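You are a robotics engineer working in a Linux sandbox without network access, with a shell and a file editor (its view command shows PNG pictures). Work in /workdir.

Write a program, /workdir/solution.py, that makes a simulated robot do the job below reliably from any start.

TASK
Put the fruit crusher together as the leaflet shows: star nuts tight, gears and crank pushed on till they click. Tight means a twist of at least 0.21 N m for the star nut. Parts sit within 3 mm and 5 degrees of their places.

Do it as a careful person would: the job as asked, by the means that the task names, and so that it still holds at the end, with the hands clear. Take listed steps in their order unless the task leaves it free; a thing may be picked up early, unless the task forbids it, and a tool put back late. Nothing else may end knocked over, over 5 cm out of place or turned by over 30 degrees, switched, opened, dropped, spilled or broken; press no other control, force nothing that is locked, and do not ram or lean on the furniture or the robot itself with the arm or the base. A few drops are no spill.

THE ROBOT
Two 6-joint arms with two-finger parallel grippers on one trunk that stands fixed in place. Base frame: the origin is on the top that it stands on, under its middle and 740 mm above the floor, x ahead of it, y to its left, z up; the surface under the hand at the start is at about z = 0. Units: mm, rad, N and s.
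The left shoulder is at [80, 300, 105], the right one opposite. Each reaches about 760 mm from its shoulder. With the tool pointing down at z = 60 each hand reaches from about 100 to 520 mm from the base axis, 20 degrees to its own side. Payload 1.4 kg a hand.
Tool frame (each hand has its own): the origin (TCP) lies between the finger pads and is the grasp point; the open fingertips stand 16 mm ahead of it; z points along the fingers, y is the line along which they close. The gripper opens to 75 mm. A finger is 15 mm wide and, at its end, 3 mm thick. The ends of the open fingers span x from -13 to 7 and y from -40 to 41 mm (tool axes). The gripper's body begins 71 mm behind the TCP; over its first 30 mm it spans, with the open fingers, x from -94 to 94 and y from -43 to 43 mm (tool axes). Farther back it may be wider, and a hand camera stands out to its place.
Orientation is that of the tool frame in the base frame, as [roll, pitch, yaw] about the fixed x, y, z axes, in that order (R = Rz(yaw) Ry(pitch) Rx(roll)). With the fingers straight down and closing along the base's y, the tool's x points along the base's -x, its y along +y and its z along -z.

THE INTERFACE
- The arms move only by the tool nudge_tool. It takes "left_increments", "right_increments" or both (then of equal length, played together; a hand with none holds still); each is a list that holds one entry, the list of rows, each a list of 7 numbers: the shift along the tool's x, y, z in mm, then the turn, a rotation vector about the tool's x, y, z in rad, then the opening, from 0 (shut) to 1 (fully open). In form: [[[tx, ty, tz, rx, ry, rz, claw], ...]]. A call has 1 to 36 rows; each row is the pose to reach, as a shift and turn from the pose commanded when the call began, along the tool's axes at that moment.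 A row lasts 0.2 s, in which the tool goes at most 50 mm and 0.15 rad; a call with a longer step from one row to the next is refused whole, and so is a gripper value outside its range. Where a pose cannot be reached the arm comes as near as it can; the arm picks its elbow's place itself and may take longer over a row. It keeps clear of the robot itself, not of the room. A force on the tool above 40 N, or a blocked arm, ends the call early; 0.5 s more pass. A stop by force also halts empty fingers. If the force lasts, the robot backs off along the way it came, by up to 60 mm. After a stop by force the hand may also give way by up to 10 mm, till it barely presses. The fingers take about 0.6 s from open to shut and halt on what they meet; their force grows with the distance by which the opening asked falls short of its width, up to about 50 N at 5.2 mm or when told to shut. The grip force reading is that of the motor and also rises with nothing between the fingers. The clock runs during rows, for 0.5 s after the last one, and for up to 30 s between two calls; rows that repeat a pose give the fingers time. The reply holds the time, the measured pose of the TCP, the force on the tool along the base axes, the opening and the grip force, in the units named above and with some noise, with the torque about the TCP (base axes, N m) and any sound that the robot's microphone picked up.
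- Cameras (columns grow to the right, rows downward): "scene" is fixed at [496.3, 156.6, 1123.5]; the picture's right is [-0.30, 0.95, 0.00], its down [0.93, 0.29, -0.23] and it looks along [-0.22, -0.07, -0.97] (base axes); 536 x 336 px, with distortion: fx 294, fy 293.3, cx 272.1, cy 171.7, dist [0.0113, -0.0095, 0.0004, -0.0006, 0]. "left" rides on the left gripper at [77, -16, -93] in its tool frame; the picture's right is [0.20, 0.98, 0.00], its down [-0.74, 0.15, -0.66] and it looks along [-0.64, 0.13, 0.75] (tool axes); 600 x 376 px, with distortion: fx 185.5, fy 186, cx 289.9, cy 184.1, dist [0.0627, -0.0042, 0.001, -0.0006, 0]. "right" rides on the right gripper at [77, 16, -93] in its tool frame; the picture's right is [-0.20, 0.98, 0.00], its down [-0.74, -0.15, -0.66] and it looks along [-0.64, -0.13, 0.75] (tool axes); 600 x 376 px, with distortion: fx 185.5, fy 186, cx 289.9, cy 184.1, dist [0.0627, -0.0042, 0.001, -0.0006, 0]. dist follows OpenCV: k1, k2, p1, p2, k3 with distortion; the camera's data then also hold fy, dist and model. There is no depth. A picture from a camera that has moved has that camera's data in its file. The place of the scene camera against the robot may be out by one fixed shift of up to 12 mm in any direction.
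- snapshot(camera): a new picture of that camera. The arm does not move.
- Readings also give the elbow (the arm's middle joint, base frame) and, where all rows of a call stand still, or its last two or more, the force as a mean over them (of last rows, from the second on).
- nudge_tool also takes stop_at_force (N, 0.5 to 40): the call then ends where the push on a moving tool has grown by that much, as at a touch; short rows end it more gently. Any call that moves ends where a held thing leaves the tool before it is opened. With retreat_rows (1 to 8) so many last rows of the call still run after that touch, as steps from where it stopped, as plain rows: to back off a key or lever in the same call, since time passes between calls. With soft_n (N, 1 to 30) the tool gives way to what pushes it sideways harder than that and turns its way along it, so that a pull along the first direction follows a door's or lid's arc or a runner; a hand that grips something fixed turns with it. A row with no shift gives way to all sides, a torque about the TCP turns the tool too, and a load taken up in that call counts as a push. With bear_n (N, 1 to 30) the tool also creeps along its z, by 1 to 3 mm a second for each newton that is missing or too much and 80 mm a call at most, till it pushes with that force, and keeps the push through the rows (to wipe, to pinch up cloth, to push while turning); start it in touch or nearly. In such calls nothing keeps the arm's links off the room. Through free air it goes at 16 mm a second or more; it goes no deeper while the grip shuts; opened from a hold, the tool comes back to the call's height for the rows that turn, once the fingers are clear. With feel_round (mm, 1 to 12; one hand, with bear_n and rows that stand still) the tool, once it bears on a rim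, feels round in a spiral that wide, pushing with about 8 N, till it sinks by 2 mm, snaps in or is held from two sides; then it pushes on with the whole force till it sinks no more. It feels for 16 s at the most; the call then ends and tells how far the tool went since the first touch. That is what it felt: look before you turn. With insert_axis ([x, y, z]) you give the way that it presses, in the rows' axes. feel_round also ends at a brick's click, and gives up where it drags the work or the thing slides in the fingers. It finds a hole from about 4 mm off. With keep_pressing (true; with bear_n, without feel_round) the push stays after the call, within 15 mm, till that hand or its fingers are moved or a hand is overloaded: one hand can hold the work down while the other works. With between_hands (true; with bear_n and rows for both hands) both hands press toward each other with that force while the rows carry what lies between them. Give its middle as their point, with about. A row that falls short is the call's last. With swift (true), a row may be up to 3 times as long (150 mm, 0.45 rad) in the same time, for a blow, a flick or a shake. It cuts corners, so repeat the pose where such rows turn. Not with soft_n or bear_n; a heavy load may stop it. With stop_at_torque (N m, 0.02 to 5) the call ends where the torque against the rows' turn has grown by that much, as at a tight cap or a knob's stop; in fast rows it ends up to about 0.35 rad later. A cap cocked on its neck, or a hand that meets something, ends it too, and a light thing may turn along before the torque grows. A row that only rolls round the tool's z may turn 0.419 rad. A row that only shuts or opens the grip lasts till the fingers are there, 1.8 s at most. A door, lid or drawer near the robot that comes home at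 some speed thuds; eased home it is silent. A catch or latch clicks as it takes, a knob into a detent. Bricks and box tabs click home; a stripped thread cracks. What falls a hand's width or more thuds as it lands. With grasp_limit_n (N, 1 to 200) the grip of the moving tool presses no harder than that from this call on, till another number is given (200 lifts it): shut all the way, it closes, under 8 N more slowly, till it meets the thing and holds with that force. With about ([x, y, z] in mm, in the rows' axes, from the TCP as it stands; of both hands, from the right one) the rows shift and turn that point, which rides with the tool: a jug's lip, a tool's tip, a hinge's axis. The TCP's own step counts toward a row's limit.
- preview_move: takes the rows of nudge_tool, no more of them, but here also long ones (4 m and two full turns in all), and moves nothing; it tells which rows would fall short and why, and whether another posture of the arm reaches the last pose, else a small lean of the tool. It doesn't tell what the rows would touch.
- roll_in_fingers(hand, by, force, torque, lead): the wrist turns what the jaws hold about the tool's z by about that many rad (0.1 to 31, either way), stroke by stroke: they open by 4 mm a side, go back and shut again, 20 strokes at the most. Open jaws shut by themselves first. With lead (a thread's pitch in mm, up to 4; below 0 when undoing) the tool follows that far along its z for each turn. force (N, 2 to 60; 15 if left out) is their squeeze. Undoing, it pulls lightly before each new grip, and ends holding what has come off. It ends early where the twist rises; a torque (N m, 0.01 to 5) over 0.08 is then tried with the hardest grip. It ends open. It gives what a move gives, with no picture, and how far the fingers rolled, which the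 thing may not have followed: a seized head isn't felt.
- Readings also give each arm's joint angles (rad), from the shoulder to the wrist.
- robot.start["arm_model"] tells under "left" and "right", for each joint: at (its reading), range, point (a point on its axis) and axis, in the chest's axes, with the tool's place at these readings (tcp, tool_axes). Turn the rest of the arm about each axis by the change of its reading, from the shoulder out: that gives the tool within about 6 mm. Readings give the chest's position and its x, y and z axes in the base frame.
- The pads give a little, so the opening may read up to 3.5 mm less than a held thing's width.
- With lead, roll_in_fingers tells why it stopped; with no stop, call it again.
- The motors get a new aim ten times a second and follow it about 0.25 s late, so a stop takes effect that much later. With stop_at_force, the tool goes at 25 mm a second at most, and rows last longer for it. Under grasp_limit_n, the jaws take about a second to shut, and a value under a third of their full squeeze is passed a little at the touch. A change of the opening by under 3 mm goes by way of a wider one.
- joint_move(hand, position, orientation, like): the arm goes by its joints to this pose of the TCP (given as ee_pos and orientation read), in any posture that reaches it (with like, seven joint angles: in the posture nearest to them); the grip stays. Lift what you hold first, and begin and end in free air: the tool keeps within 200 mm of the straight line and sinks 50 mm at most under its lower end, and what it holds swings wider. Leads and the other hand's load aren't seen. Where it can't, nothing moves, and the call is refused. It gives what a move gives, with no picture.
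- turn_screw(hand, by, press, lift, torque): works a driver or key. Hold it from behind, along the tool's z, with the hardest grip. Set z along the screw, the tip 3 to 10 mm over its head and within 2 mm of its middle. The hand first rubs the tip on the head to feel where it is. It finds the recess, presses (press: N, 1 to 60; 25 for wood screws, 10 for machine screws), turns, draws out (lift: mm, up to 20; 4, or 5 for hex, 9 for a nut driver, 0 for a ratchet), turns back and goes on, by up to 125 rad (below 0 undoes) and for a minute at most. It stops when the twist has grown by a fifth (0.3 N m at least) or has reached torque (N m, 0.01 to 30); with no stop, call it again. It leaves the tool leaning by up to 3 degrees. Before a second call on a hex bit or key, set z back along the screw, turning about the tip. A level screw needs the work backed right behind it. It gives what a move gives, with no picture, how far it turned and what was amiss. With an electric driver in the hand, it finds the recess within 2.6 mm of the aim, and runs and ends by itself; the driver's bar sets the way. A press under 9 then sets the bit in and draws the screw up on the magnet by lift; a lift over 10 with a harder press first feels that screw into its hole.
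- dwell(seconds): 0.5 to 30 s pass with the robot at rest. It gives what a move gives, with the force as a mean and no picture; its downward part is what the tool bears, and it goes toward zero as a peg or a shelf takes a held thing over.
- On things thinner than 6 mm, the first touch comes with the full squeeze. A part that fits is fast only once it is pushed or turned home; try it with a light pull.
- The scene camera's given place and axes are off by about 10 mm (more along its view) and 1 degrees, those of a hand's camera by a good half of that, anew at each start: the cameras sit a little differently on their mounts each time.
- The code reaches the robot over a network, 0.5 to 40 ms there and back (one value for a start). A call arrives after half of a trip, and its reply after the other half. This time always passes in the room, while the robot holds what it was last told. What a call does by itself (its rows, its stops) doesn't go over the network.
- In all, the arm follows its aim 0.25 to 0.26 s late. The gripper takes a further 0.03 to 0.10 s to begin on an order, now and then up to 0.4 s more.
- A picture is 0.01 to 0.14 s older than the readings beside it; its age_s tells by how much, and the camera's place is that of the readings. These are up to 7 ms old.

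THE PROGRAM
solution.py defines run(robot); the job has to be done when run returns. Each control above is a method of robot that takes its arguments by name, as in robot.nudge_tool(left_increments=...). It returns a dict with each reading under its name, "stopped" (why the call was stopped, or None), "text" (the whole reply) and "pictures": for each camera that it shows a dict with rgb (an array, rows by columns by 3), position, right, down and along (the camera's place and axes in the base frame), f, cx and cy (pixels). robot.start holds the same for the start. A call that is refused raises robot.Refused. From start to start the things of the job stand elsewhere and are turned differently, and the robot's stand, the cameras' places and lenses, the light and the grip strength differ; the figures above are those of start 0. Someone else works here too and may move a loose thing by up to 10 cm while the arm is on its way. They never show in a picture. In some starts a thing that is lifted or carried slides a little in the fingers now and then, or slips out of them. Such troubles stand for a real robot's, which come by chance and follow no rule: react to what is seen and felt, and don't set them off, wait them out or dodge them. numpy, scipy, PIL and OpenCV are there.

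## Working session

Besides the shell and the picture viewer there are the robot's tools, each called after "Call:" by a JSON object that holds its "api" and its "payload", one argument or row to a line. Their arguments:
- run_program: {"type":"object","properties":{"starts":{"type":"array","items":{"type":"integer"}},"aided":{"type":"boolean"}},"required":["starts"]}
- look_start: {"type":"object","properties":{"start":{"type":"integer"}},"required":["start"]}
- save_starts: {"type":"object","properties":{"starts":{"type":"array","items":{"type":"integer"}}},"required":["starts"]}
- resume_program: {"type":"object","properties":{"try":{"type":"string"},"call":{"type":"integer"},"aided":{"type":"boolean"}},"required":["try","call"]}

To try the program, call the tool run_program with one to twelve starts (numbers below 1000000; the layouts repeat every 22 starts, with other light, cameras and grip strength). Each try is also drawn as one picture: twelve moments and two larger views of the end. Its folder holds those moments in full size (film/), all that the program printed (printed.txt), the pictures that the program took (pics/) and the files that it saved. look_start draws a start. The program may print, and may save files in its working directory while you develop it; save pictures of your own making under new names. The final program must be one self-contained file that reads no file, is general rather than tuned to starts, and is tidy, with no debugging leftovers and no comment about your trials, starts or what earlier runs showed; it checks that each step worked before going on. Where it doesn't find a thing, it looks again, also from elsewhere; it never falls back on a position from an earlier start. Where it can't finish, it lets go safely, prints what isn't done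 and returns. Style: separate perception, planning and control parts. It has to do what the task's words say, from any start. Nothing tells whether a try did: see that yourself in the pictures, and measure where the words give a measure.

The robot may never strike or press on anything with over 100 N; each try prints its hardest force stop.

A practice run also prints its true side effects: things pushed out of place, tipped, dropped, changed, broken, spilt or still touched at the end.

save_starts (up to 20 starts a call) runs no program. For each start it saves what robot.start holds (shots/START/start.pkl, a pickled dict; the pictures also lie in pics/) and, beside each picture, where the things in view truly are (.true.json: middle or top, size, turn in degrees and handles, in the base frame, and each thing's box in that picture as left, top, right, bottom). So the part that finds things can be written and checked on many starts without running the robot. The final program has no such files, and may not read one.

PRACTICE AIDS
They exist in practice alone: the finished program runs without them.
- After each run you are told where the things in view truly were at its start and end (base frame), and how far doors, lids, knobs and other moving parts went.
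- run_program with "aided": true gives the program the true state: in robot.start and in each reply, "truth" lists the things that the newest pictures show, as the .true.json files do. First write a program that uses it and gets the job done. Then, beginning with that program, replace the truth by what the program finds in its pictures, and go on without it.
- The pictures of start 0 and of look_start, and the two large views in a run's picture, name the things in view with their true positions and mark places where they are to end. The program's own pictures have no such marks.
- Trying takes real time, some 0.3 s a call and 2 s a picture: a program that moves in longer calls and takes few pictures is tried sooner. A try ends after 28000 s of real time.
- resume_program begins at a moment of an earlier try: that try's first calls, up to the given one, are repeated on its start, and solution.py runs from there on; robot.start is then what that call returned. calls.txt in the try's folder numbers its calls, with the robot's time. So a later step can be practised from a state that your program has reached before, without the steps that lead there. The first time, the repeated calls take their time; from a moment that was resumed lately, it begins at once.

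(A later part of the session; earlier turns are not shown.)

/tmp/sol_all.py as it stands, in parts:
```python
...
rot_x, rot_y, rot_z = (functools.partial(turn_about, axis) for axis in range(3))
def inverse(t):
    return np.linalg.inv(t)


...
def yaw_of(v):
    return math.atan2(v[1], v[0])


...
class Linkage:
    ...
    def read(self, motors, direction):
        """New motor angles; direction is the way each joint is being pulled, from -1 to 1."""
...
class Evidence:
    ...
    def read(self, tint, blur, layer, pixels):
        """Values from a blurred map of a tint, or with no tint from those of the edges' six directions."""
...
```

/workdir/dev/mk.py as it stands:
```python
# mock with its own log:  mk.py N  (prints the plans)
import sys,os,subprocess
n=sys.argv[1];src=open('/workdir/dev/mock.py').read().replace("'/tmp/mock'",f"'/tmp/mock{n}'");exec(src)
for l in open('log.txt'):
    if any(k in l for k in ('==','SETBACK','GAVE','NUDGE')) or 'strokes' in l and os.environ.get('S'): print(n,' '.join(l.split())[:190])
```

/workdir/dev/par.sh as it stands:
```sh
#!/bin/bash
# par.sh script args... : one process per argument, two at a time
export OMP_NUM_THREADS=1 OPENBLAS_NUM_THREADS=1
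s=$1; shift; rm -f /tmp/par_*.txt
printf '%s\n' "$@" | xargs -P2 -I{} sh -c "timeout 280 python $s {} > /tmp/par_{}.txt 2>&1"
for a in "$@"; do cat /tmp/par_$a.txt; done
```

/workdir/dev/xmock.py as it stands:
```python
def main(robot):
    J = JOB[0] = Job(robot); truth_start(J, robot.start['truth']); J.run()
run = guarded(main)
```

```bash
cd /workdir/src; wc -l *.py; cat o_mounting.py
```

```text
   154 a_geometry.py
   188 b_solids.py
   154 c_models.py
   239 d_kinds.py
    94 e_kinematics.py
   170 f_belief.py
   132 g_world.py
   273 h_pictures.py
   127 i_eyes.py
   244 j_finding.py
   141 k_space.py
   384 l_plans.py
   157 m_arms.py
   188 n_handling.py
   357 o_mounting.py
   104 p_scout.py
    93 q_job.py
  3199 total
# ======================================================================
# Control III: bringing a part onto its seat
# ======================================================================

class Fitting:
    """Brings the part that a hand holds onto its seat; SEARCH holds the offsets that it tries in each round."""

    BITE, SEARCH, FLAT_VIEW = 4.0, (circle(1.3, 4), circle(2.4, 7)), 0.0

    def __init__(self, handler, hop, seat):
        self.handler, self.seat, self.play, self.world = handler, seat, hop.drop_play, handler.world
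        self.hand, self.arm, self.part, self.frame = hop.hand, handler.arms[hop.hand], hop.hand.held, self.world.frame
        self.goal, self.aside = inverse(self.frame.pose) @ hop.target, np.zeros(3)
        self.spare = (self.goal - seat.local)[:3, 3] @ seat.outward

    @property
    def outward(self):
        return self.frame.pose[:3, :3] @ self.seat.outward

    @property
    def local(self):
        return inverse(self.frame.pose) @ self.part.pose

    @property
    def out(self):
        """How far the part still has to go."""
        return (self.local - self.seat.local)[:3, 3] @ self.seat.outward

    def target(self, out):
        """The part's pose when it is that far out of its seat."""
        return self.frame.pose @ moved(self.goal, (out - self.spare) * self.seat.outward + self.aside)

    def tool(self, out):
        return self.target(out) @ inverse(self.part.local)

    def path(self):
        """Poses that the tool is going to pass."""
        return [self.tool(self.spare), self.tool(self.spare) @ shift(z=-BACK_OFF)]

    def push(self, out, force, step):
        self.arm.press(self.arm.straight(self.tool(out), step), -force * self.outward, self.part.local[:3, 3])

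    def poise(self, out):
        self.arm.line(self.tool(out + 1), 6)
        self.arm.settle(self.tool(out), 0.6, 3, self.part.local[:3, 3], self.outward)

    def wiggle(self, out):
        """Rocks the part about its way in, and rubs it round on the rim that it has met."""
        phases, middle = np.linspace(0, 2 * PI, 17)[1:], self.target(out)[:3, 3]
        angles = 1.4 / self.part.shape.radius * np.sin(phases)
        rubs = np.minimum(3 * np.sin(phases / 2), 2)[:, None] * np.c_[np.cos(2 * phases), np.sin(2 * phases)]
        across = axes_pose(self.outward, X)[:3, :2]
        tools = [moved(turned(self.tool(out), angle * self.outward, middle), across @ rub) for angle, rub in zip(angles, rubs)]
        self.arm.press(self.arm.joints_for(tools), -self.outward, self.part.local[:3, 3])

    def align(self, doubt):
        """Hovers before the seat, and learns from both hands' cameras how the part lies to it."""
        self.aside = np.zeros(3)
        self.arm.line(self.tool(self.seat.travel + HOVER + 2), 6)
        self.arm.make_aim_sure()
        self.world.belief.loosen(self.part, self.part.about_middle(spread(1.2, 0)) + self.hand.grip_slack(doubt, 2 * doubt))
        self.handler.watch(self.hand, self.part)
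        self.handler.witness(self.hand, self.part, self.part.pose[:3, 3], self.arm.joints_for(self.path()), self.FLAT_VIEW)

    def enter(self):
        """Tells whether the part got past the rim of its seat."""
        inside = self.seat.travel - self.BITE
        self.poise(self.seat.travel + HOVER - 1)
        self.push(inside - 4, 1, 2)
        if self.out > inside:
            self.wiggle(inside - 4)
        return self.out < inside

    def bring_home(self):
        """Tells whether the part went all the way."""
        for force, near_enough in ((2, 2.5), (6, 6.0)):
            self.push(self.spare - 2, force * (self.spare < 1), 5)
            if self.spare + 2.5 < self.out < self.seat.travel - self.BITE:
                self.wiggle(max(self.out - 6, self.spare - 2))
            self.arm.relax()
            if self.out < self.spare + near_enough:
                return True
        return False

    def mount(self):
        """Tries spot by spot round where the way in seems to be; if none will do, a small part is taken anew."""
        across = axes_pose(self.seat.outward, X)[:3, :2]
        for doubt, offsets in zip((1, 3), self.SEARCH):
            self.align(doubt)
            for offset in [np.zeros(2), *offsets]:
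                self.aside = across @ offset
                if self.enter() and self.bring_home():
                    return
            self.world.belief.loosen(self.frame, self.frame.about_middle(spread((0.5, 0.5, 0), (0, 0, 0.2))))
        self.arm.line(self.tool(self.seat.travel + 20), 6)
        self.hand.grip = replace(self.hand.grip, mounts=not self.part.kind.small)
        raise Setback(f"the {self.seat.name} does not go on")

    def release(self, out=0.0, slack=spread(1.5, 1.5)):
        seated = self.frame.pose @ moved(self.seat.nearest(self.local), out * self.seat.outward)
        self.part.put(self.frame, seated, slack)
        self.seat.part = self.part
        self.handler.let_go(self.hand, self.play)

    def run(self):
        self.handler.carry(self.hand, self.target(self.seat.travel + 20))
        self.mount()
        self.release()


class DishFitting(Fitting):
    """The dish has room all round, so nothing guides it: it is steered all the way down."""

    def enter(self):
        self.poise(self.seat.travel + HOVER)
        self.arm.line(self.tool(self.spare + 20), 12)
        self.poise(self.spare + 4)
        return True

    def bring_home(self):
        self.push(self.spare - 1, 0, 5)
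        self.arm.relax()
        return self.out < self.spare + 10

    def release(self):
        super().release(slack=spread((2, 2, 0.3), (0.3, 0.3, 2)))


class RollerFitting(Fitting):
    """The forks guide a roller from the sides, but it has little play along its shaft."""

    SEARCH = grid(0, (1.6, -1.6, 3.2, -3.2), 0)[:, :2], grid((0, 2, -2), (2.2, -2.2), 0)[:, :2]


class ClickFitting(Fitting):
    """A gear or the crank is pushed along its shaft till it clicks."""

    BITE, SEARCH = 7.5, (circle(2.5, 4), circle(4.0, 7))

    def rocking(self):
        """Joint angles that tilt the part both ways; if it is askew between the pads, it jams on the shaft."""
        tool, angles = self.hand.tool.pose, 6 * DEG * np.sin(np.linspace(0, 2 * PI, 17)[1:])
        return self.arm.joints_for([turned(tool, angle * tool[:3, 1], self.part.pose[:3, 3]) for angle in angles])

    def bring_home(self):
        sounds = len(self.handler.sounds)
        self.push(0, 1, 3)
        if self.out > 5:
            self.wiggle(0)
        for force, rocks in ((4, False), (7, False), (10, False), (14, False), (6, True)):
            if self.out < 7 and not self.handler.has_clicked(sounds):
                path = self.rocking() if rocks else [self.hand.motors]
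                self.arm.press(path, -force * self.outward, self.part.local[:3, 3], begin=0.6)
                self.world.belief.loosen(self.frame, self.frame.about_middle(spread((0.03, 0.1, 0), (0, 0, 0.03))) * force ** 2)
        self.arm.relax()
        return self.handler.has_clicked(sounds)


class NutFitting(Fitting):
    """A star nut is turned on the top of its stud till its thread has caught. Its collar shows only from low down."""

    FLAT_VIEW = 6.0

    def __init__(self, handler, hop, seat):
        super().__init__(handler, hop, seat)
        self.angle = first_turn(self.world, self.hand, hop.target, seat.travel)
        self.start = self.goal = self.goal @ rot_z(self.angle)

    def turning(self, out, step):
        angles = np.linspace(0, self.angle, int(self.angle / step) + 2)
        return self.target(out) @ rot_z(-angles) @ inverse(self.part.local)

    def path(self):
        turning = self.turning(self.seat.travel, 0.4)
        return [*turning, turning[-1] @ shift(z=-BACK_OFF)]

    def enter(self):
        self.poise(self.seat.travel + HOVER - 1)
        self.push(self.seat.travel - 2, 2, 2)
        path = self.arm.joints_for(self.turning(self.seat.travel - 2, 0.09)[1:])
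        self.arm.press(path, -2 * self.outward, self.part.local[:3, 3], begin=1.0)
        self.arm.relax()
        return True

    def bring_home(self):
        """Tells whether the nut stands a light pull."""
        before = self.out
        self.arm.line(moved(self.hand.tool.pose, 7 * self.outward), 2.5)
        caught = self.out < before + 3
        if caught:
            self.arm.relax()
        return caught

    def release(self):
        super().release(self.seat.travel - 1)


class Centring:
    """Looks down at the dish that was let go in the frame, and nudges it to the middle of its place."""

    TOLERANCES = 1.7, 1.7, 2.0, 2.0, 2.3, 2.3

    def __init__(self, handler, seat):
        self.handler, self.world, self.seat, self.dish = handler, handler.world, seat, seat.part

    @property
    def miss(self):
        """The way that the dish still has to go, in its own axes."""
        return apply(inverse(self.dish.local), self.seat.local[:3, 3]) * (1, 1, 0)

    def measure(self, hands):
        sightings = [self.handler.look_down(hand, self.dish) for hand in hands]
        if not any(sighting.seen for sighting in sightings):
            raise Missing(self.dish, "is not on its seat")

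    def nudge(self):
        """Pushes the dish along the axis on which it is farther off; returns the hand that did it."""
        axis = np.abs(self.miss).argmax()
        way = np.eye(3)[axis] * np.sign(self.miss[axis])
        hand, touching = best_nudge(self.world, self.dish, way, self.miss @ way)
        arm = self.handler.arms[hand]

        def tool(onward, up=0.0):
            return self.dish.pose @ moved(touching, onward * way + up * Z)

        self.handler.park(self.world.other(hand))
        self.handler.go(hand, hand.motors_for(hand.eased(tool(-NUDGE_START, NUDGE_RISE))))
        self.handler.look(hand)
        arm.line(tool(-NUDGE_START))
        self.handler.look(hand)
        arm.line(tool(-4), 3)
        if arm.settle(tool(-3), 1.0) < 3:
            travel = self.miss @ way - 0.8
            arm.line(tool(travel - 1), 1.5)
            arm.settle(tool(travel), 0.6, 3)
            self.dish.local = self.dish.local @ shift(*travel * way)
            self.world.belief.loosen(self.dish, spread(0.7 + 1.3 * np.abs(way) - 0.6 * Z, (0.1, 0.1, 1)))
        arm.line(tool(-NUDGE_START), 5)
        arm.line(tool(-NUDGE_START, NUDGE_RISE))
        return hand

    def run(self):
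        self.measure(sorted(self.world.hands, key=lambda hand: -sweep(hand.motors, PARKED)))
        for tolerance in self.TOLERANCES:
            if norm(self.miss) > tolerance:
                hand = self.nudge()
                self.measure([hand, self.world.other(hand)])
        if not self.seat.holds(self.dish.local):
            raise Setback(f"the {self.seat.name} does not sit right")
        self.seat.done = True


class Tightening:
    """Runs a nut that has caught its thread down the stud, stroke by stroke, and tightens it.

    On the way down the grip is so light that the pads slip before the thread takes harm.
    """

    SQUEEZE, SEATED, TIGHT, TORQUE = 3.0, 0.2, 0.5, 0.7

    def __init__(self, handler, seat):
        self.handler, self.seat, self.nut, self.frame = handler, seat, seat.part, handler.world.frame
        self.stroke = best_stroke(handler.world, seat)
        self.hand, self.arm, self.rise = self.stroke.hand, handler.arms[self.stroke.hand], 0.0

    @property
    def out(self):
        return float(np.clip((self.nut.local - self.seat.local)[2, 3], 0, self.seat.travel))

    @property
    def twist(self):
        """The torque with which the nut holds against the hand, with the joints' friction."""
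        lever = (self.hand.tool.pose[:3, 3] - self.nut.middle) / 1000
        return (self.arm.torque + np.cross(lever, self.arm.force))[2]

    def tool(self, share=1.0):
        """The tool's pose when it has made that share of the stroke."""
        return self.frame.pose @ self.seat.local @ shift(z=self.out) @ rot_z(-share * self.stroke.angle) @ self.stroke.tool

    def aims(self, shares):
        return self.arm.lead(self.arm.joints_for([moved(self.tool(share), self.rise * Z) for share in shares]))

    def strokes(self, count):
        """Ends with the fingers still shut, and tells whether the nut went along with them."""
        shares = np.linspace(0, 1, int(self.stroke.angle / 0.33) + 2)
        back, forth = self.aims(shares[-2::-1]), self.aims(shares[1:])
        wide, narrow = (NUT_WIDTH + 2 * STROKE_PLAY) / FULL_GAP, (NUT_WIDTH - self.SQUEEZE) / FULL_GAP
        aims = [self.arm.aim] + (back + back[-1:] * 2 + forth + forth[-1:] * 2) * count
        openings = ([wide] * (len(back) + 2) + [narrow] * (len(forth) + 2)) * count
        if self.arm.play(aims[:-1], openings, swift=True)["stopped"]:
            return False
        if not NUT_WIDTH - self.SQUEEZE + 0.7 < self.hand.gap < NUT_WIDTH + 2:
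            return False
        angle = count * self.stroke.angle
        self.nut.local = self.nut.local @ shift(z=-min(PITCH * angle / (2 * PI), self.out)) @ rot_z(-angle)
        self.handler.world.belief.loosen(self.nut, spread((0, 0, 0.3), (0, 0, 4)))
        self.rise = np.clip(self.rise + 0.6 * (self.tool() - self.hand.tool.pose)[2, 3], -5, 5)
        return True

    def regain(self, share):
        """Opens the fingers and brings them to that share of the stroke."""
        self.arm.set_gap(NUT_WIDTH + 2 * STROKE_PLAY)
        self.arm.make_aim_sure()
        self.arm.line(self.tool(share))
        self.arm.settle(self.tool(share))

    def wrench(self):
        """Twists the nut with the hardest grip and a set torque; tells whether it held against that."""
        self.regain(0.2)
        self.arm.set_gap(0)
        if not NUT_WIDTH - 7 < self.hand.gap < NUT_WIDTH + 2:
            raise Setback(f"the fingers closed to {self.hand.gap:.0f} mm on the star nut")
        for _ in range(3):
            onward = turned(self.hand.tool.pose, -0.01 * Z, self.nut.middle)
            self.arm.press(self.arm.joints_for([onward]), np.zeros(3), np.zeros(3), -1000 * self.TORQUE * Z)
            if self.twist > self.TIGHT:
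                self.arm.relax()
                return True
        self.regain(1.0)
        return False

    def run(self):
        self.handler.reach(self.hand, self.nut, self.tool, NUT_WIDTH + 2 * STROKE_PLAY)
        count = 2 if self.stroke.angle > 60 * DEG else 3
        for _ in range(int(1.8 * self.seat.travel / PITCH * 2 * PI / self.stroke.angle / count)):
            if (not self.strokes(count) or self.twist > self.SEATED or self.out == 0) and self.wrench():
                break
        else:
            raise Setback("the star nut does not get tight")
        self.handler.let_go(self.hand, STROKE_PLAY)
        self.handler.watch(self.hand, self.nut)
        if self.out > 3.5:
            raise Setback(f"the star nut is stiff {self.out:.0f} mm above its seat")
        self.seat.done = True


def verify(handler, seat):
    """Looks at a part that was let go on its seat, from the side too if there is any doubt.

    That a gear or the crank has clicked tells more about its place than a picture does.
    """
    part = seat.part
    hand = min(handler.world.hands, key=lambda hand: norm(hand.tool.pose[:3, 3] - part.middle))
    sightings = [handler.sight(hand, part)]
    if sightings[0].score < SURE_FIT or sightings[0].share < 0.3 or not seat.holds(part.local):
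        sightings.append(handler.witness(hand, part, part.middle))
    if all(sighting.absent for sighting in sightings):
        raise Missing(part, "is not on its seat")
    if not (handler.has_clicked() if seat.clicks else seat.holds(part.local)):
        seat.part = None
        raise Setback(f"the {seat.name} does not sit right")
    seat.done = True


def fitting_for(seat):
    special = {DISH: DishFitting, WHITE_ROLLER: RollerFitting, BLACK_ROLLER: RollerFitting, NUT: NutFitting}
    return ClickFitting if seat.clicks else special.get(seat.kind, Fitting)
```

```bash
cd /workdir/src; grep -n "\.start\b" *.py | head; grep -n "def yaw_of" -A6 a_geometry.py; cat e_kinematics.py; cat k_space.py
```

```text
i_eyes.py:12:        given = robot.start["pictures"]["scene"]
m_arms.py:24:        self.read(robot.start)
o_mounting.py:167:        self.start = self.goal = self.goal @ rot_z(self.angle)
142:def yaw_of(v):
143-    return math.atan2(v[1], v[0])
144-
145-
146-def angle_between(a, b):
147-    return math.acos(np.clip(unit(a) @ unit(b), -1, 1))
148-
# ======================================================================
# The arms' kinematics
# ======================================================================

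SIDES = {"left": 1.0, "right": -1.0}
JOINT_LOW = np.array([-2.583, -1.536, 0.035, -1.536, 0.035, -2.059])
JOINT_HIGH = np.array([3.019, 2.059, 3.054, 1.536, 3.107, 2.059])
UPPER_ARM, FOREARM, WRIST = np.array([0, 0, 264.0]), np.array([-60, 0, 245.0]), np.array([0, 0, 74.0])
SHOULDER_OUT, TOOL_OUT = 20.0, np.array([44, 0, 166.3])
LINK_MASSES = ((1, (0, 0, 132), 1.24), (2, (-50, 0, 125), 0.85), (3, (-40, 0, 50), 0.46),
               (4, (0, 0, 0), 0.35), (5, (5, 0, 75), 0.75))
LINK_BALLS = ((1, (0, 0, 130)), (1, (0, 0, 200)), (1, (0, 0, 264)), (2, (-45, 0, 60)), (2, (-55, 0, 120)),
              (2, (-60, 0, 180)), (2, (-60, 0, 245)), (3, (-40, 0, 70)), (4, (0, 0, 0)))
LINK_RADIUS = 42.0
PARKED = np.array([-0.5, -0.3, 1.6, 1.3, PI / 2, 0])


def arm_foot(side):
    return np.array([60, 300 * side, 105.0])


def link_poses(side, q):
    """The six links' poses for joint angles q, or for each of a stack of them."""
    q = np.asarray(q)
    steps = ((arm_foot(side), rot_z(-side * q[..., 0])), (SHOULDER_OUT * X, rot_y(q[..., 1])),
             (UPPER_ARM, rot_y(q[..., 2])), (FOREARM, rot_y(q[..., 3])),
             (WRIST, rot_x(-side * (q[..., 4] - PI / 2))), (0, rot_z(-side * q[..., 5])))
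    return list(itertools.accumulate((moved(rotation, offset) for offset, rotation in steps), np.matmul))


def forward(side, q):
    return link_poses(side, q)[5] @ shift(*TOOL_OUT)


def joint_screws(side, q):
    """Each joint's motion as a twist about the origin, in a column."""
    links = link_poses(side, q)
    axes = np.array([link[:3, :3] @ axis for link, axis in zip(links, (-side * Z, Y, Y, Y, -side * X, -side * Z))])
    return np.hstack([np.cross([link[:3, 3] for link in links], axes), axes]).T


def tool_jacobian(side, q):
    """The TCP's shift and turn for each joint's motion, in a column."""
    return adjoint(shift(*-forward(side, q)[:3, 3])) @ joint_screws(side, q)


def gravity_torques(side, q):
    """What the arm's weight does at each joint, in N m."""
    links, screws, torques = link_poses(side, q), joint_screws(side, q), np.zeros(6)
    for link, middle, mass in LINK_MASSES:
        x, y, _ = apply(links[link], middle)
        torques[:link + 1] += (9.81e-3 * mass * np.array([0, 0, -1, -y, x, 0]) @ screws)[:link + 1]
    return torques


def backward(side, tool):
    """The joint angles for a tool pose, or for a stack of them; NaN where the arm is too short."""
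    wrist = tool[..., :3, 3] - tool[..., :3, :3] @ TOOL_OUT - arm_foot(side)
    swing = np.arctan2(wrist[..., 1], wrist[..., 0])
    rest = rot_z(-swing) @ tool
    pitch = wrap(np.arctan2(rest[..., 0, 2], rest[..., 2, 2]) - 2.1) + 2.1
    rest = rot_y(-pitch) @ rest
    yaw = np.arctan2(-rest[..., 1, 2], rest[..., 2, 2])
    rest = rot_x(-yaw) @ rest
    roll = np.arctan2(rest[..., 1, 0], rest[..., 0, 0])
    out = np.hypot(wrist[..., 0], wrist[..., 1]) - SHOULDER_OUT - WRIST[2] * np.sin(pitch)
    up = wrist[..., 2] - WRIST[2] * np.cos(pitch)
    upper, fore = norm(UPPER_ARM), norm(FOREARM)
    cosine = (out ** 2 + up ** 2 - upper ** 2 - fore ** 2) / (2 * upper * fore)
    bend = np.arccos(np.where(np.abs(cosine) <= 1, cosine, np.nan))
    shoulder = np.arctan2(out, up) - np.arctan2(fore * np.sin(bend), upper + fore * np.cos(bend))
    elbow = bend + math.atan2(-FOREARM[0], FOREARM[2])
    return np.stack([-side * swing, shoulder, elbow, pitch - shoulder - elbow, PI / 2 - side * yaw, -side * roll], -1)


WORK_LOW = np.maximum(JOINT_LOW, [-2.2, -1.2, 0.55, -9, 0.2, -9])
WORK_HIGH = np.minimum(JOINT_HIGH, [1.9, 9, 2.75, 9, 2.95, 9])


def joint_room(q):
    """How far the joints are from the ends of their useful ranges; below zero if out of reach."""
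    return np.nan_to_num(np.minimum(q - WORK_LOW, WORK_HIGH - q).min(-1), nan=-9.0)


def sweep(a, b):
    """Roughly how far the hand's parts travel between two sets of joint angles."""
    return np.linalg.norm((b - a) * [480, 520, 430, 260, 190, 130], axis=-1)


def camera_mount(side):
    along = np.array([-0.6428, 0.1332 * side, 0.7544])
    return axes_pose(along, (0.2029 * side, 0.9792, 0), (77.4, -16 * side, -94))


# ======================================================================
# Planning I: clearance and routes through free air
# ======================================================================

class Setback(Exception):
    """A step did not go as planned; the message says what was seen or felt."""


class NoWay(Setback):
    """An arm cannot get where it should through free air."""


FAR = 30.0
HAND_HULL = np.vstack([PALM.corners, grid((-76, 6), (-48, 48), -60.7), PAD + 20 * Y, PAD - 20 * Y])


@functools.cache
def hand_skin(shape, fine):
    """Points on a part of the hand; the fine ones lie close along its edges."""
    if not fine:
        return shape.skin(20)
    return np.vstack([shape.skin(20), shape.edges.points[::1 + (shape in FINGERS)]])


class Space:
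    """What a hand has to keep clear of. Things that are not known may stand anywhere up to the floor.

    leeway is by how much the hand may seem to graze things where it takes or leaves a part; the floor by twice that.
    """

    def __init__(self, world, hand, ignore=(), other_arm=True, floor=0.0, leeway=0.0):
        self.world, self.hand, self.floor, self.leeway, self.bodies = world, hand, floor, leeway, []
        self.on_board = inverse(world.board.pose)
        self.add((thing.kind.bulk or thing.shape, thing.pose) for thing in world.things
                 if thing.known and thing not in ignore and thing.parent is not hand.tool and thing is not world.board)
        self.other_arm = world.other(hand).bodies() if other_arm else []
        self.add([(STAND, np.eye(4)), (BLOCK, world.board.pose)] + self.other_arm)

    def add(self, bodies):
        self.bodies += [(shape, inverse(placed), apply(placed, shape.corners)) for shape, placed in bodies]

    def height(self, points):
        """How far points are from the board, the table and the floor."""
        beside = (np.abs(apply(self.on_board, points)[..., :2]) - self.world.board.shape.high[:2]).max(-1)
        return np.minimum(points[..., 2] - self.floor, np.maximum(beside, points[..., 2] - BOARD_TOP))

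    def distances(self, points, far=FAR):
        """From each point to the nearest body, as far as far."""
        flat = points.reshape(-1, 3)
        result, low, high = np.full(len(flat), far), flat.min(0) - far, flat.max(0) + far
        for shape, back, corners in self.bodies:
            if (corners.max(0) > low).all() and (corners.min(0) < high).all():
                local = apply(back, flat)
                near = np.flatnonzero(((local > shape.low - far) & (local < shape.high + far)).all(1))
                if len(near):
                    result[near] = np.minimum(result[near], shape.outside_by(local[near]))
        return result.reshape(points.shape[:-1])

    def poking(self, tools, parts):
        """For a stack of tool poses, how far the bodies' corners are from the parts of the hand."""
        corners, nearest = np.vstack([corners for _, _, corners in self.bodies]), np.full(len(tools), FAR)
        corners = corners[np.linalg.norm(corners - tools[:, None, :3, 3], axis=2).min(0) < 190]
        for shape, placed in parts:
            local = apply(inverse(tools @ placed), corners)
            near = ((local > shape.low - 10) & (local < shape.high + 10)).all(2)
            if near.any():
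                np.minimum.at(nearest, np.nonzero(near)[0], shape.outside_by(local[near]))
        return nearest

    def clearance(self, motors, gap, held=None, fine=False):
        """For a stack of joint angles, how far arm, hand and what it holds are from the bodies and from the floor."""
        hand = self.hand
        parts = hand.fingers(np.eye(4), gap) + [(PALM, np.eye(4)), (hand.camera_shape, np.eye(4))]
        skin = [apply(placed, hand_skin(shape, fine)) for shape, placed in parts]
        skin += [apply(held.local, held.shape.skin(15))] if held else []
        links = hand.links_at(motors)
        tools = links[5] @ shift(*TOOL_OUT) @ hand.tool.local
        points = apply(tools, np.vstack(skin))
        balls = np.stack([apply(links[link], middle) for link, middle in LINK_BALLS], 1)
        nearest = np.minimum(self.distances(points), LINK_SHAPES[1].outside_by(
            apply(inverse(links[1]), points).reshape(-1, 3)).reshape(points.shape[:-1])).min(1)
        nearest = np.minimum(nearest, self.distances(balls, FAR + LINK_RADIUS).min(1) - LINK_RADIUS)
        nearest = np.minimum(nearest, self.poking(tools, parts))
        return nearest, np.minimum(self.height(points).min(1), self.height(balls).min(1) - LINK_RADIUS)

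    def free(self, motors, gap, held=None, fine=False):
        return np.minimum(*self.clearance(motors, gap, held, fine))

    def stops_between(self, ends):
        """Joint angles that a route may pass: first a few likely ones, then many that are chosen by chance."""
        hand, rng, likely = self.hand, np.random.default_rng(1), []
        for end in ends:
            tool = hand.tool_at(end)
            likely += [hand.motors_for(moved(tool @ shift(z=-back), up * Z)) for back in (0, 40) for up in (30, 70, 130)]
            likely += [hand.motors_for(moved(tool, 40 * heading(k * PI / 2) + 80 * Z)) for k in range(4)]
            likely += [end - angle * np.eye(6)[1] for angle in (0.15, 0.35, 0.6)]
        middle = ends.mean(0) * [1, 0, 0, 0, 0, 1] + [0, -0.1, 1.3, 1.2, PI / 2, 0]
        scatter = np.linspace(0, 1, 56)[:, None] * rng.normal(0, [0.6, 0.3, 0.3, 0.3, 0.4, 0.6], (3, 56, 6))
        by_chance = np.vstack(np.array([middle, *ends])[:, None] + scatter)
        return [stops[hand.room(stops) > -0.02] for stops in (np.vstack([likely, by_chance[:56:4]]), by_chance)]

    def route(self, start, goal, gap, held=None):
        """Joint angles to pass through from start to goal, keeping well clear except near those two."""
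        hand, ends = self.hand, np.array([start, goal])
        tips, margins = hand.tool_at(ends)[:, :3, 3], self.free(ends, gap, held) - 2
        likely, by_chance = self.stops_between(ends)
        stops = np.vstack([ends, likely, by_chance])

        def clear(motors, slope):
            away = np.linalg.norm(hand.tool_at(motors)[:, None, :3, 3] - tips, axis=2)
            return self.free(motors, gap, held) > np.minimum((margins + slope * away).min(1), 6 + 70 * slope)

        @functools.cache
        def passable(a, b, slope):
            path = np.linspace(stops[a], stops[b], int(sweep(stops[a], stops[b]) / 20) + 5)[1:-1]
            return all(clear(path[k::3], slope).all() for k in (1, 2, 0))

        few = 2 + len(likely)
        for slope, count in ((0.2, few), (0.1, few), (0.1, len(stops)), (0.01, len(stops))):
            lengths = sweep(stops[:count, None], stops[:count]) + 150
            if not passable(0, 1, slope):
                lengths[:, 2 + np.flatnonzero(~clear(stops[2:count], slope))] = np.inf
            for _ in range(8 * count):
                before, way = dijkstra(lengths, indices=0, return_predecessors=True)[1], [1]
                while way[0] > 0:
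                    way.insert(0, before[way[0]])
                if way[0] < 0:
                    break
                blocked = next((leg for leg in zip(way, way[1:]) if not passable(*leg, slope)), None)
                if not blocked:
                    return list(stops[way[1:]])
                lengths[blocked] = np.inf
        raise NoWay(f"no free way for the {hand.name} arm")


def awkwardness(hand, motors):
    """A cost for postures near the joints' ends, with a folded wrist, or far stretched; infinite if out of reach."""
    room = hand.room(motors)
    cost = (8 * np.maximum(0.2 - room, 0) + 3 * np.maximum(np.abs(motors[..., 4] - PI / 2) - 0.9, 0)
            + 0.1 * np.abs(motors[..., 5]) + np.maximum(1.0 - motors[..., 2], 0))
    return np.where(room > 0.05, cost, np.inf)
```

```bash
cd /workdir/src; cat n_handling.py q_job.py p_scout.py
```

```text
# ======================================================================
# Control II: looking, taking, carrying and putting down
# ======================================================================

class Missing(Setback):
    """A thing is not where it was believed to be."""

    def __init__(self, thing, message):
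        super().__init__(f"the {thing.kind.name} {message}")
        self.thing = thing


class Handler:
    def __init__(self, robot):
        self.robot, self.world, self.sounds = robot, World(), []
        self.arms = {hand: Arm(robot, hand, self.read) for hand in self.world.hands}
        self.eyes = Eyes(robot, self.world)

    def read(self, reply):
        self.sounds += re.findall("snap|click|pop", str(reply.get("heard")))
        for arm in self.arms.values():
            arm.read(reply)

    def has_clicked(self, since=0):
        """Whether a part was heard to click home after so many sounds, and not to come off again."""
        return len(self.sounds) > since and self.sounds[-1] != "pop"

    def go(self, hand, motors, gap=SHUT):
        """Moves through free air; empty fingers go to the gap on the way."""
        arm = self.arms[hand]
        if not np.isfinite(motors).all():
            raise Setback(f"the {hand.name} arm cannot reach that far")
        space = Space(self.world, hand, floor=self.world.unseen_height)
        stops = space.route(hand.motors, motors, hand.gap if hand.held else max(gap, hand.gap), hand.held)
        arm.travel(stops, arm.opening if hand.held else min(gap / FULL_GAP, 1.0))

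    def park(self, hand):
        """Takes an arm out of the way; if the other one hems it in, that goes first."""
        if not hand.parked:
            try:
                self.go(hand, PARKED)
            except NoWay:
                self.go(self.world.other(hand), PARKED)
                self.go(hand, PARKED)

    def look(self, hand):
        """Takes a picture and learns from it where the frame is."""
        picture, frame = self.eyes.picture(hand), self.world.frame
        if frame.known and not self.eyes.follow(picture, frame).seen:
            sighting = self.eyes.follow(picture, frame, frame.about_middle(spread((4, 4, 0.1), (0.1, 0.1, 2))))
            if sighting.absent and sighting.length > 700:
                raise Missing(frame, "is not where it was")
        if frame.known and self.world.mounted_hopper:
            self.eyes.follow(picture, self.world.mounted_hopper)
        return picture

    def sight(self, hand, part):
        """Takes a picture with the hand's camera and learns from it where the part is."""
        if self.world.holder(part):
            slack = self.world.holder(part).grip_slack(5, 14)
        else:
            slack = part.about_middle(spread(4, 4) if part.parent else spread((7, 7, 1), (3, 3, 12)))
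        picture = self.look(hand)
        self.eyes.check_loose_things(picture, but=part)
        return self.eyes.follow(picture, part, slack)

    def witness(self, hand, part, point, path=(), flatness=0.0):
        """Lets the other hand look at a point of the part, from the side, and out of the way of the hand's path.

        This tells how far the part is from the hand's own camera, which that camera hardly can.
        """
        other, own_ray = self.world.other(hand), hand.camera.pose[:3, 3] - point
        space = Space(self.world, other, floor=self.world.unseen_height)
        space.add(body for motors in path for body in hand.bodies(motors))

        def taste(views):
            past_fingers = in_the_open(hand.bodies()[:2], point, point + 150 * views, 10.0)
            return 4 * (views @ unit(own_ray)) ** 2 + flatness * views[:, 2] ** 2 + 1.5 * ~past_fingers

        motors = view_for(space, part, point, (100 + part.shape.radius * 0.7, 300), taste)
        if motors is None:
            return Sighting(np.eye(4))
        self.go(other, motors)
        if hand.held is part:
            depth = np.r_[0.6 * own_ray / part.shape.radius, 0, 0, 0]
            self.world.belief.loosen(part, part.about_middle(np.outer(depth, depth)))
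        return self.sight(other, part)

    def look_down(self, hand, part):
        """Lets the hand look at a part from straight above."""
        self.park(self.world.other(hand))
        space = Space(self.world, hand, floor=self.world.unseen_height)
        motors = view_for(space, part, part.middle, (180, 260), lambda views: 12 * np.arccos(views[:, 2]))
        if motors is None:
            return Sighting(np.eye(4))
        self.go(hand, motors)
        return self.sight(hand, part)

    def watch(self, hand, part):
        """Makes sure that a part is still where it was, and learns more closely where that is."""
        if hand.held is part:
            if hand.has_lost_part:
                raise Missing(part, "has left the fingers")
            self.world.belief.loosen(part, hand.grip_slack(0.4, 1))
            if self.sight(hand, part).absent and not self.witness(hand, part, part.middle).seen and hand.grip.mounts:
                hand.grip = replace(hand.grip, mounts=False)
                raise Setback(f"it cannot be seen how the {part.kind.name} sits in the fingers")
        else:
            sighting = self.sight(hand, part)
            if sighting.absent or not sighting.seen and not part.parent and part.kind.small and sighting.length > 60:
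                raise Missing(part, "is not where it was")

    def check_steady(self, part, before, millimetres, degrees):
        """Plans no longer hold if the part lies too far from where it lay before, in its parent's axes."""
        distance, angle = difference(before @ shift(*part.shape.middle), part.local @ shift(*part.shape.middle))
        if distance > millimetres or angle > degrees * DEG:
            raise Setback(f"the {part.kind.name} lies {distance:.0f} mm and {angle / DEG:.0f} degrees from where it did")

    def reach(self, hand, part, tool, gap):
        """Brings the fingers, open to the gap, round the part; tool() tells where that is by the latest picture."""
        arm, planned = self.arms[hand], part.local
        self.park(self.world.other(hand))
        self.go(hand, hand.motors_for(hand.eased(tool() @ shift(z=-BACK_OFF))), gap)
        self.watch(hand, part)
        if not part.parent:
            self.check_steady(part, planned, 6, 12)
        poised = hand.eased(tool() @ shift(z=4 - BACK_OFF))
        if arm.settle(poised, 2.5, 2, free=poised[:3, 2]) > 5:
            raise Setback(f"the {hand.name} hand does not get in line with the {part.kind.name}")
        arm.line(tool() @ shift(z=-12))
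        self.watch(hand, part)
        arm.line(tool(), 5)
        if arm.settle(tool()) > 4:
            raise Setback(f"the {hand.name} hand does not get round the {part.kind.name}")

    def take(self, hop, part):
        """Grips the part and lifts it."""
        hand, arm = hop.hand, self.arms[hop.hand]
        slant = inverse(part.pose) @ hop.source
        self.reach(hand, part, lambda: part.pose @ slant @ hop.grip.tool, hop.grip.width + 2 * hop.pick_play)
        arm.set_gap(0)
        if not max(hop.grip.width - 5, 1) < hand.gap < hop.grip.width + 3:
            message = f"left a gap of {hand.gap:.0f} mm between the fingers"
            raise Setback(f"the {part.kind.name} {message}") if part.parent else Missing(part, message)
        symmetry = min(part.kind.symmetries, key=lambda symmetry: difference(symmetry, slant)[1])
        x, _, z, _, pitch, _ = to_twist(inverse(hand.tool.pose) @ part.pose @ symmetry @ hop.grip.tool)
        part.put(hand.tool, hand.tool.pose @ shift(x, 0, z) @ rot_y(pitch) @ inverse(hop.grip.tool), spread(0.3, 0.5))
        hand.held, hand.grip, hand.gripped_gap = part, hop.grip, hand.gap
        self.world.belief.loosen(part, hand.grip_slack(1.2, 2.5))
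        arm.line(moved(hand.tool.pose, hop.way_out))
        self.watch(hand, part)

    def carry(self, hand, target):
        """Brings what the hand holds to a pose in free air."""
        part, gripped = hand.held, hand.held.local
        self.park(self.world.other(hand))
        self.go(hand, hand.motors_for(hand.eased(target @ inverse(gripped))))
        self.watch(hand, part)
        self.check_steady(part, gripped, 3 + part.shape.radius / 20, 6)

    def let_go(self, hand, play):
        """Opens the fingers a little and draws them back."""
        arm, hand.held = self.arms[hand], None
        arm.set_gap(hand.gap + 2 + 2 * play)
        arm.line(hand.tool.pose @ shift(z=-BACK_OFF), 8)

    def set_down(self, hop):
        """Leaves the part on the board, to take it up in another way."""
        hand, arm, part = hop.hand, self.arms[hop.hand], hop.hand.held
        self.carry(hand, moved(hop.target, LIFT * Z))
        arm.line(moved(hop.target, 6 * Z) @ inverse(part.local), 8)
        arm.line(moved(hop.target, -3 * Z) @ inverse(part.local), 3)
        arm.relax()
        part.put(None, part.kind.at_rest(part.pose, BOARD_TOP), spread((3, 3, 0.5), (1.5, 1.5, 8)))
        self.let_go(hand, hop.drop_play)
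        if self.sight(hand, part).score < SURE_FIT:
            part.forget()

    def back_off(self, hand):
        """Gets a hand out of whatever it may be touching."""
        arm = self.arms[hand]
        arm.relax()
        if not hand.held and arm.opening * FULL_GAP < hand.gap:
            arm.set_gap(hand.gap + 10)
        if Space(self.world, hand).free(hand.motors[None], hand.gap, hand.held)[0] < 12:
            way = moved(hand.tool.pose, 25 * Z) if hand.held else hand.tool.pose @ shift(z=-25)
            if hand.room(hand.motors_for(way)) > -0.02:
                arm.line(way, 8)
# ======================================================================
# The job
# ======================================================================

class Job:
    MOST_SETBACKS = 8

    def __init__(self, robot):
        self.robot, self.handler, self.seats = robot, Handler(robot), leaflet()
        self.world = self.handler.world
        self.parts = [self.world.add(seat.kind) for seat in self.seats]
        self.planner, self.scout = Planner(self.world), Scout(self.handler)

    def choose(self, seat):
        """The part for the seat, and its next carry."""
        used = [other.part for other in self.seats]
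        spare = [part for part in self.parts if part.kind is seat.kind and part not in used]
        held = [part for part in spare if self.world.holder(part)]
        if not held:
            self.scout.find_again([part for part in self.parts if part in spare or part.newly_lost])
        options, trouble = [], Setback(f"the {seat.name} is nowhere to be seen")
        for part in held or [part for part in spare if part.known]:
            try:
                options.append((self.planner.next_hop(part, seat), part))
            except Setback as setback:
                trouble = setback if part.parent else Missing(part, "cannot be taken as it seems to lie")
        if not options:
            raise trouble
        return min(options, key=lambda option: option[0].cost)

    def advance(self, seat):
        """Does the next thing that the seat needs."""
        if not self.world.frame.known:
            self.scout.find_frame()
        if seat.part and seat.kind in (DISH, NUT):
            return (Centring if seat.kind is DISH else Tightening)(self.handler, seat).run()
        if seat.part:
            return verify(self.handler, seat)
        hop, part = self.choose(seat)
        if not hop.hand.held:
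            self.planner.tried.append((part, hop))
            return self.handler.take(hop, part)
        if hop.final:
            return fitting_for(seat)(self.handler, hop, seat).run()
        return self.handler.set_down(hop)

    def recover(self, setback):
        """Brings the belief in line with what went wrong, and gets the hands free."""
        print(setback)
        gone = [hand.held for hand in self.world.hands if hand.has_lost_part]
        for thing in gone + ([setback.thing] if isinstance(setback, Missing) else []):
            thing.forget()
            for hand in self.world.hands:
                hand.held = None if hand.held is thing else hand.held
            for seat in self.seats:
                seat.part = None if seat.part is thing else seat.part
        for hand in self.world.hands:
            if not hand.parked:
                self.handler.back_off(hand)

    def persist(self, step, is_done):
        """Repeats a step till its end is reached or too much has gone wrong; tells which."""
        setbacks = 0
        for _ in range(4 * self.MOST_SETBACKS):
            try:
                if not is_done() and setbacks < self.MOST_SETBACKS:
                    step()
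            except (Setback, self.robot.Refused) as setback:
                setbacks += 1
                with contextlib.suppress(Setback, self.robot.Refused):
                    self.recover(setback)
        return is_done()

    def withdraw(self):
        """Lays down what a hand still holds, and takes the hands away."""
        for hand in sorted(self.world.hands, key=lambda hand: not hand.held):
            if hand.held:
                self.handler.set_down(self.planner.way_to_put_down(hand.held))
            self.handler.park(hand)

    def run(self):
        hands = self.world.hands
        if self.persist(self.scout.survey, lambda: self.scout.has_surveyed):
            for seat in self.seats:
                if not self.persist(functools.partial(self.advance, seat), lambda: seat.done):
                    break
        self.persist(self.withdraw, lambda: all(hand.parked and not hand.held for hand in hands))
        undone = [seat.name for seat in self.seats if not seat.done]
        print("Not done: " + ", ".join(undone) if undone else "The fruit crusher is put together.")


def run(robot):
    Job(robot).run()
# ======================================================================
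# Control IV: searching the work area
# ======================================================================

class Scout:
    """Moves the cameras about till things are found."""

    MOST_VIEWS, FIRST_SWEEP = 20, 7

    def __init__(self, handler):
        self.handler, self.world, self.eyes, self.has_surveyed = handler, handler.world, handler.eyes, False

    def look_from(self, hand, motors):
        self.handler.park(self.world.other(hand))
        self.handler.go(hand, motors)
        picture = self.handler.look(hand)
        self.eyes.follow(picture, self.world.board)
        return picture

    def look_further(self, finder, hints):
        view = most_telling_view(self.world, *finder.wishes(hints), [picture.pose for picture in finder.album])
        if not view:
            raise Setback("there is no place to look from")
        finder.add(self.look_from(*view))

    def search(self, finder, things, hints):
        """Goes on looking till the things are known, or there is little hope."""
        finder.study()
        for _ in range(self.MOST_VIEWS):
            if not all(thing.known for thing in things):
                self.look_further(finder, hints)
                finder.study()
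        finder.settle(forced=True)

    def find_again(self, things):
        if not all(thing.known for thing in things):
            with Finder(self.eyes) as finder:
                self.search(finder, things, finder.hints(self.eyes.overview()))
        for thing in things:
            thing.newly_lost = False

    def spot_frame(self, picture):
        """Finds the frame by its green tint."""
        finder, frame = Finder(self.eyes), self.world.frame
        guesses = [guess for spot, area in finder.patches(picture, ["green"], 70.0)[:2] if area > FRAME.patch_area[0]
                   for guess in finder.guesses_at([picture], FRAME, spot) if guess.sightings]
        best = max(guesses, key=lambda guess: guess.sightings[picture].score, default=None)
        if best and best.sightings[picture].seen:
            frame.put(None, best.pose, LYING_FLAT)
            self.eyes.accept(picture, frame, FRAME.shape, best.sightings[picture])

    def trace_frame(self, picture):
        """Seeks the frame round the place where it stood; once the hopper is on, that shows it best."""
        frame = self.world.frame
        mark = self.world.mounted_hopper or frame
        sighting = self.eyes.best_around(picture, mark, mark.about_middle(spread((25, 25, 0.1), (0.1, 0.1, 8))), 60, 60)
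        if sighting.score > GOOD_FIT:
            placed = picture.pose @ sighting.placed @ inverse(mark.pose) @ frame.pose
            frame.put(None, FRAME.at_rest(placed, frame.pose[2, 3]), spread((6, 6, 0.4), (0.4, 0.4, 3)))
            self.eyes.accept(picture, mark, mark.shape, sighting)

    def find_frame(self):
        """The scene camera shows where the frame stands; if not, the hands' cameras seek it."""
        for hand in self.world.hands:
            self.handler.park(hand)
        picture, frame = self.eyes.overview(), self.world.frame
        if frame.was_known:
            self.trace_frame(picture)
        if not frame.known:
            self.spot_frame(picture)
        self.find_again([frame])
        if not frame.known:
            raise Setback("the frame is nowhere to be seen")

    def find_board(self):
        """The frame stands on the board."""
        board, picture = self.world.board, self.eyes.overview()
        board.put(None, moved(board.pose, (self.world.frame.middle - board.middle) * Y), spread((8, 8, 0.05), (0.02, 0.02, 1)))
        self.eyes.gauge_light(picture)
        self.eyes.follow(picture, board, board.about_middle(spread((25, 25, 0.01), (0.01, 0.01, 2))), 1.0)

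    def calibrate(self, finder, hand):
        """Learns from the frame how an arm and its camera truly stand."""
        frame = self.world.frame
        self.handler.arms[hand].set_gap(FULL_GAP)
        self.eyes.find_own_fingers(hand, self.eyes.picture(hand))
        for side in ((-0.3, hand.side, 1.2), (-1, 0.2 * hand.side, 1.5), (0.2, 0.5 * hand.side, 1.5)):
            space = Space(self.world, hand, other_arm=False, floor=self.world.unseen_height)
            motors = view_for(space, frame, frame.middle, (200, 260), lambda views: 3 * np.arccos(views @ unit(side)))
            if motors is not None:
                finder.add(self.look_from(hand, motors))

    def survey(self):
        """Finds the frame, the board and all the parts."""
        self.find_frame()
        self.find_board()
        with Finder(self.eyes) as finder:
            hints = finder.hints(self.eyes.overview())
            for hand in self.world.hands:
                self.calibrate(finder, hand)
            for _ in range(self.FIRST_SWEEP):
                self.look_further(finder, hints)
            self.search(finder, self.world.things, hints)
        self.has_surveyed = True
```

```bash
cd /workdir/dev; export OMP_NUM_THREADS=1 OPENBLAS_NUM_THREADS=1
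python - <<'EOF'
p='/workdir/src/o_mounting.py'
s=open(p).read()
old='''        self.start = self.goal = self.goal @ rot_z(self.angle)

'''
new='''        self.goal = self.goal @ rot_z(self.angle)

    def align(self, doubt):
        """However the nut seems to be turned in the fingers, the hand keeps the turn that was planned for it."""
        before = self.part.local
        super().align(doubt)
        self.goal = self.goal @ rot_z(yaw_of((inverse(before) @ self.part.local)[:3, 0]))

'''
assert s.count(old)==1
open(p,'w').write(s.replace(old,new))
EOF
python build.py xmock.py && ./par.sh mk.py 1 18 | cut -c1-140 | grep -v ' == ' | tail -20
```

```text
The fruit crusher is put together.
clock 964 cpu 86 {'calls': 480, 'pics': 119}
1 53.3 NUDGE right [0. 1. 0.] z [ 0.3 0.3 -0.9] x [-1. 0.2 -0.2] cpu7
1 80.4 NUDGE left [-1. 0. 0.] z [ 0.1 -0. -1. ] x [-1. 0.3 -0.1] cpu15
The fruit crusher is put together.
clock 920 cpu 86 {'calls': 478, 'pics': 119}
18 50.9 NUDGE left [ 0. -1. 0.] z [ 0.2 -0.3 -0.9] x [-1. -0.2 -0.1] cpu5
18 76.4 NUDGE right [1. 0. 0.] z [ 0.2 0.3 -0.9] x [-0.1 -1. -0.3] cpu9
```

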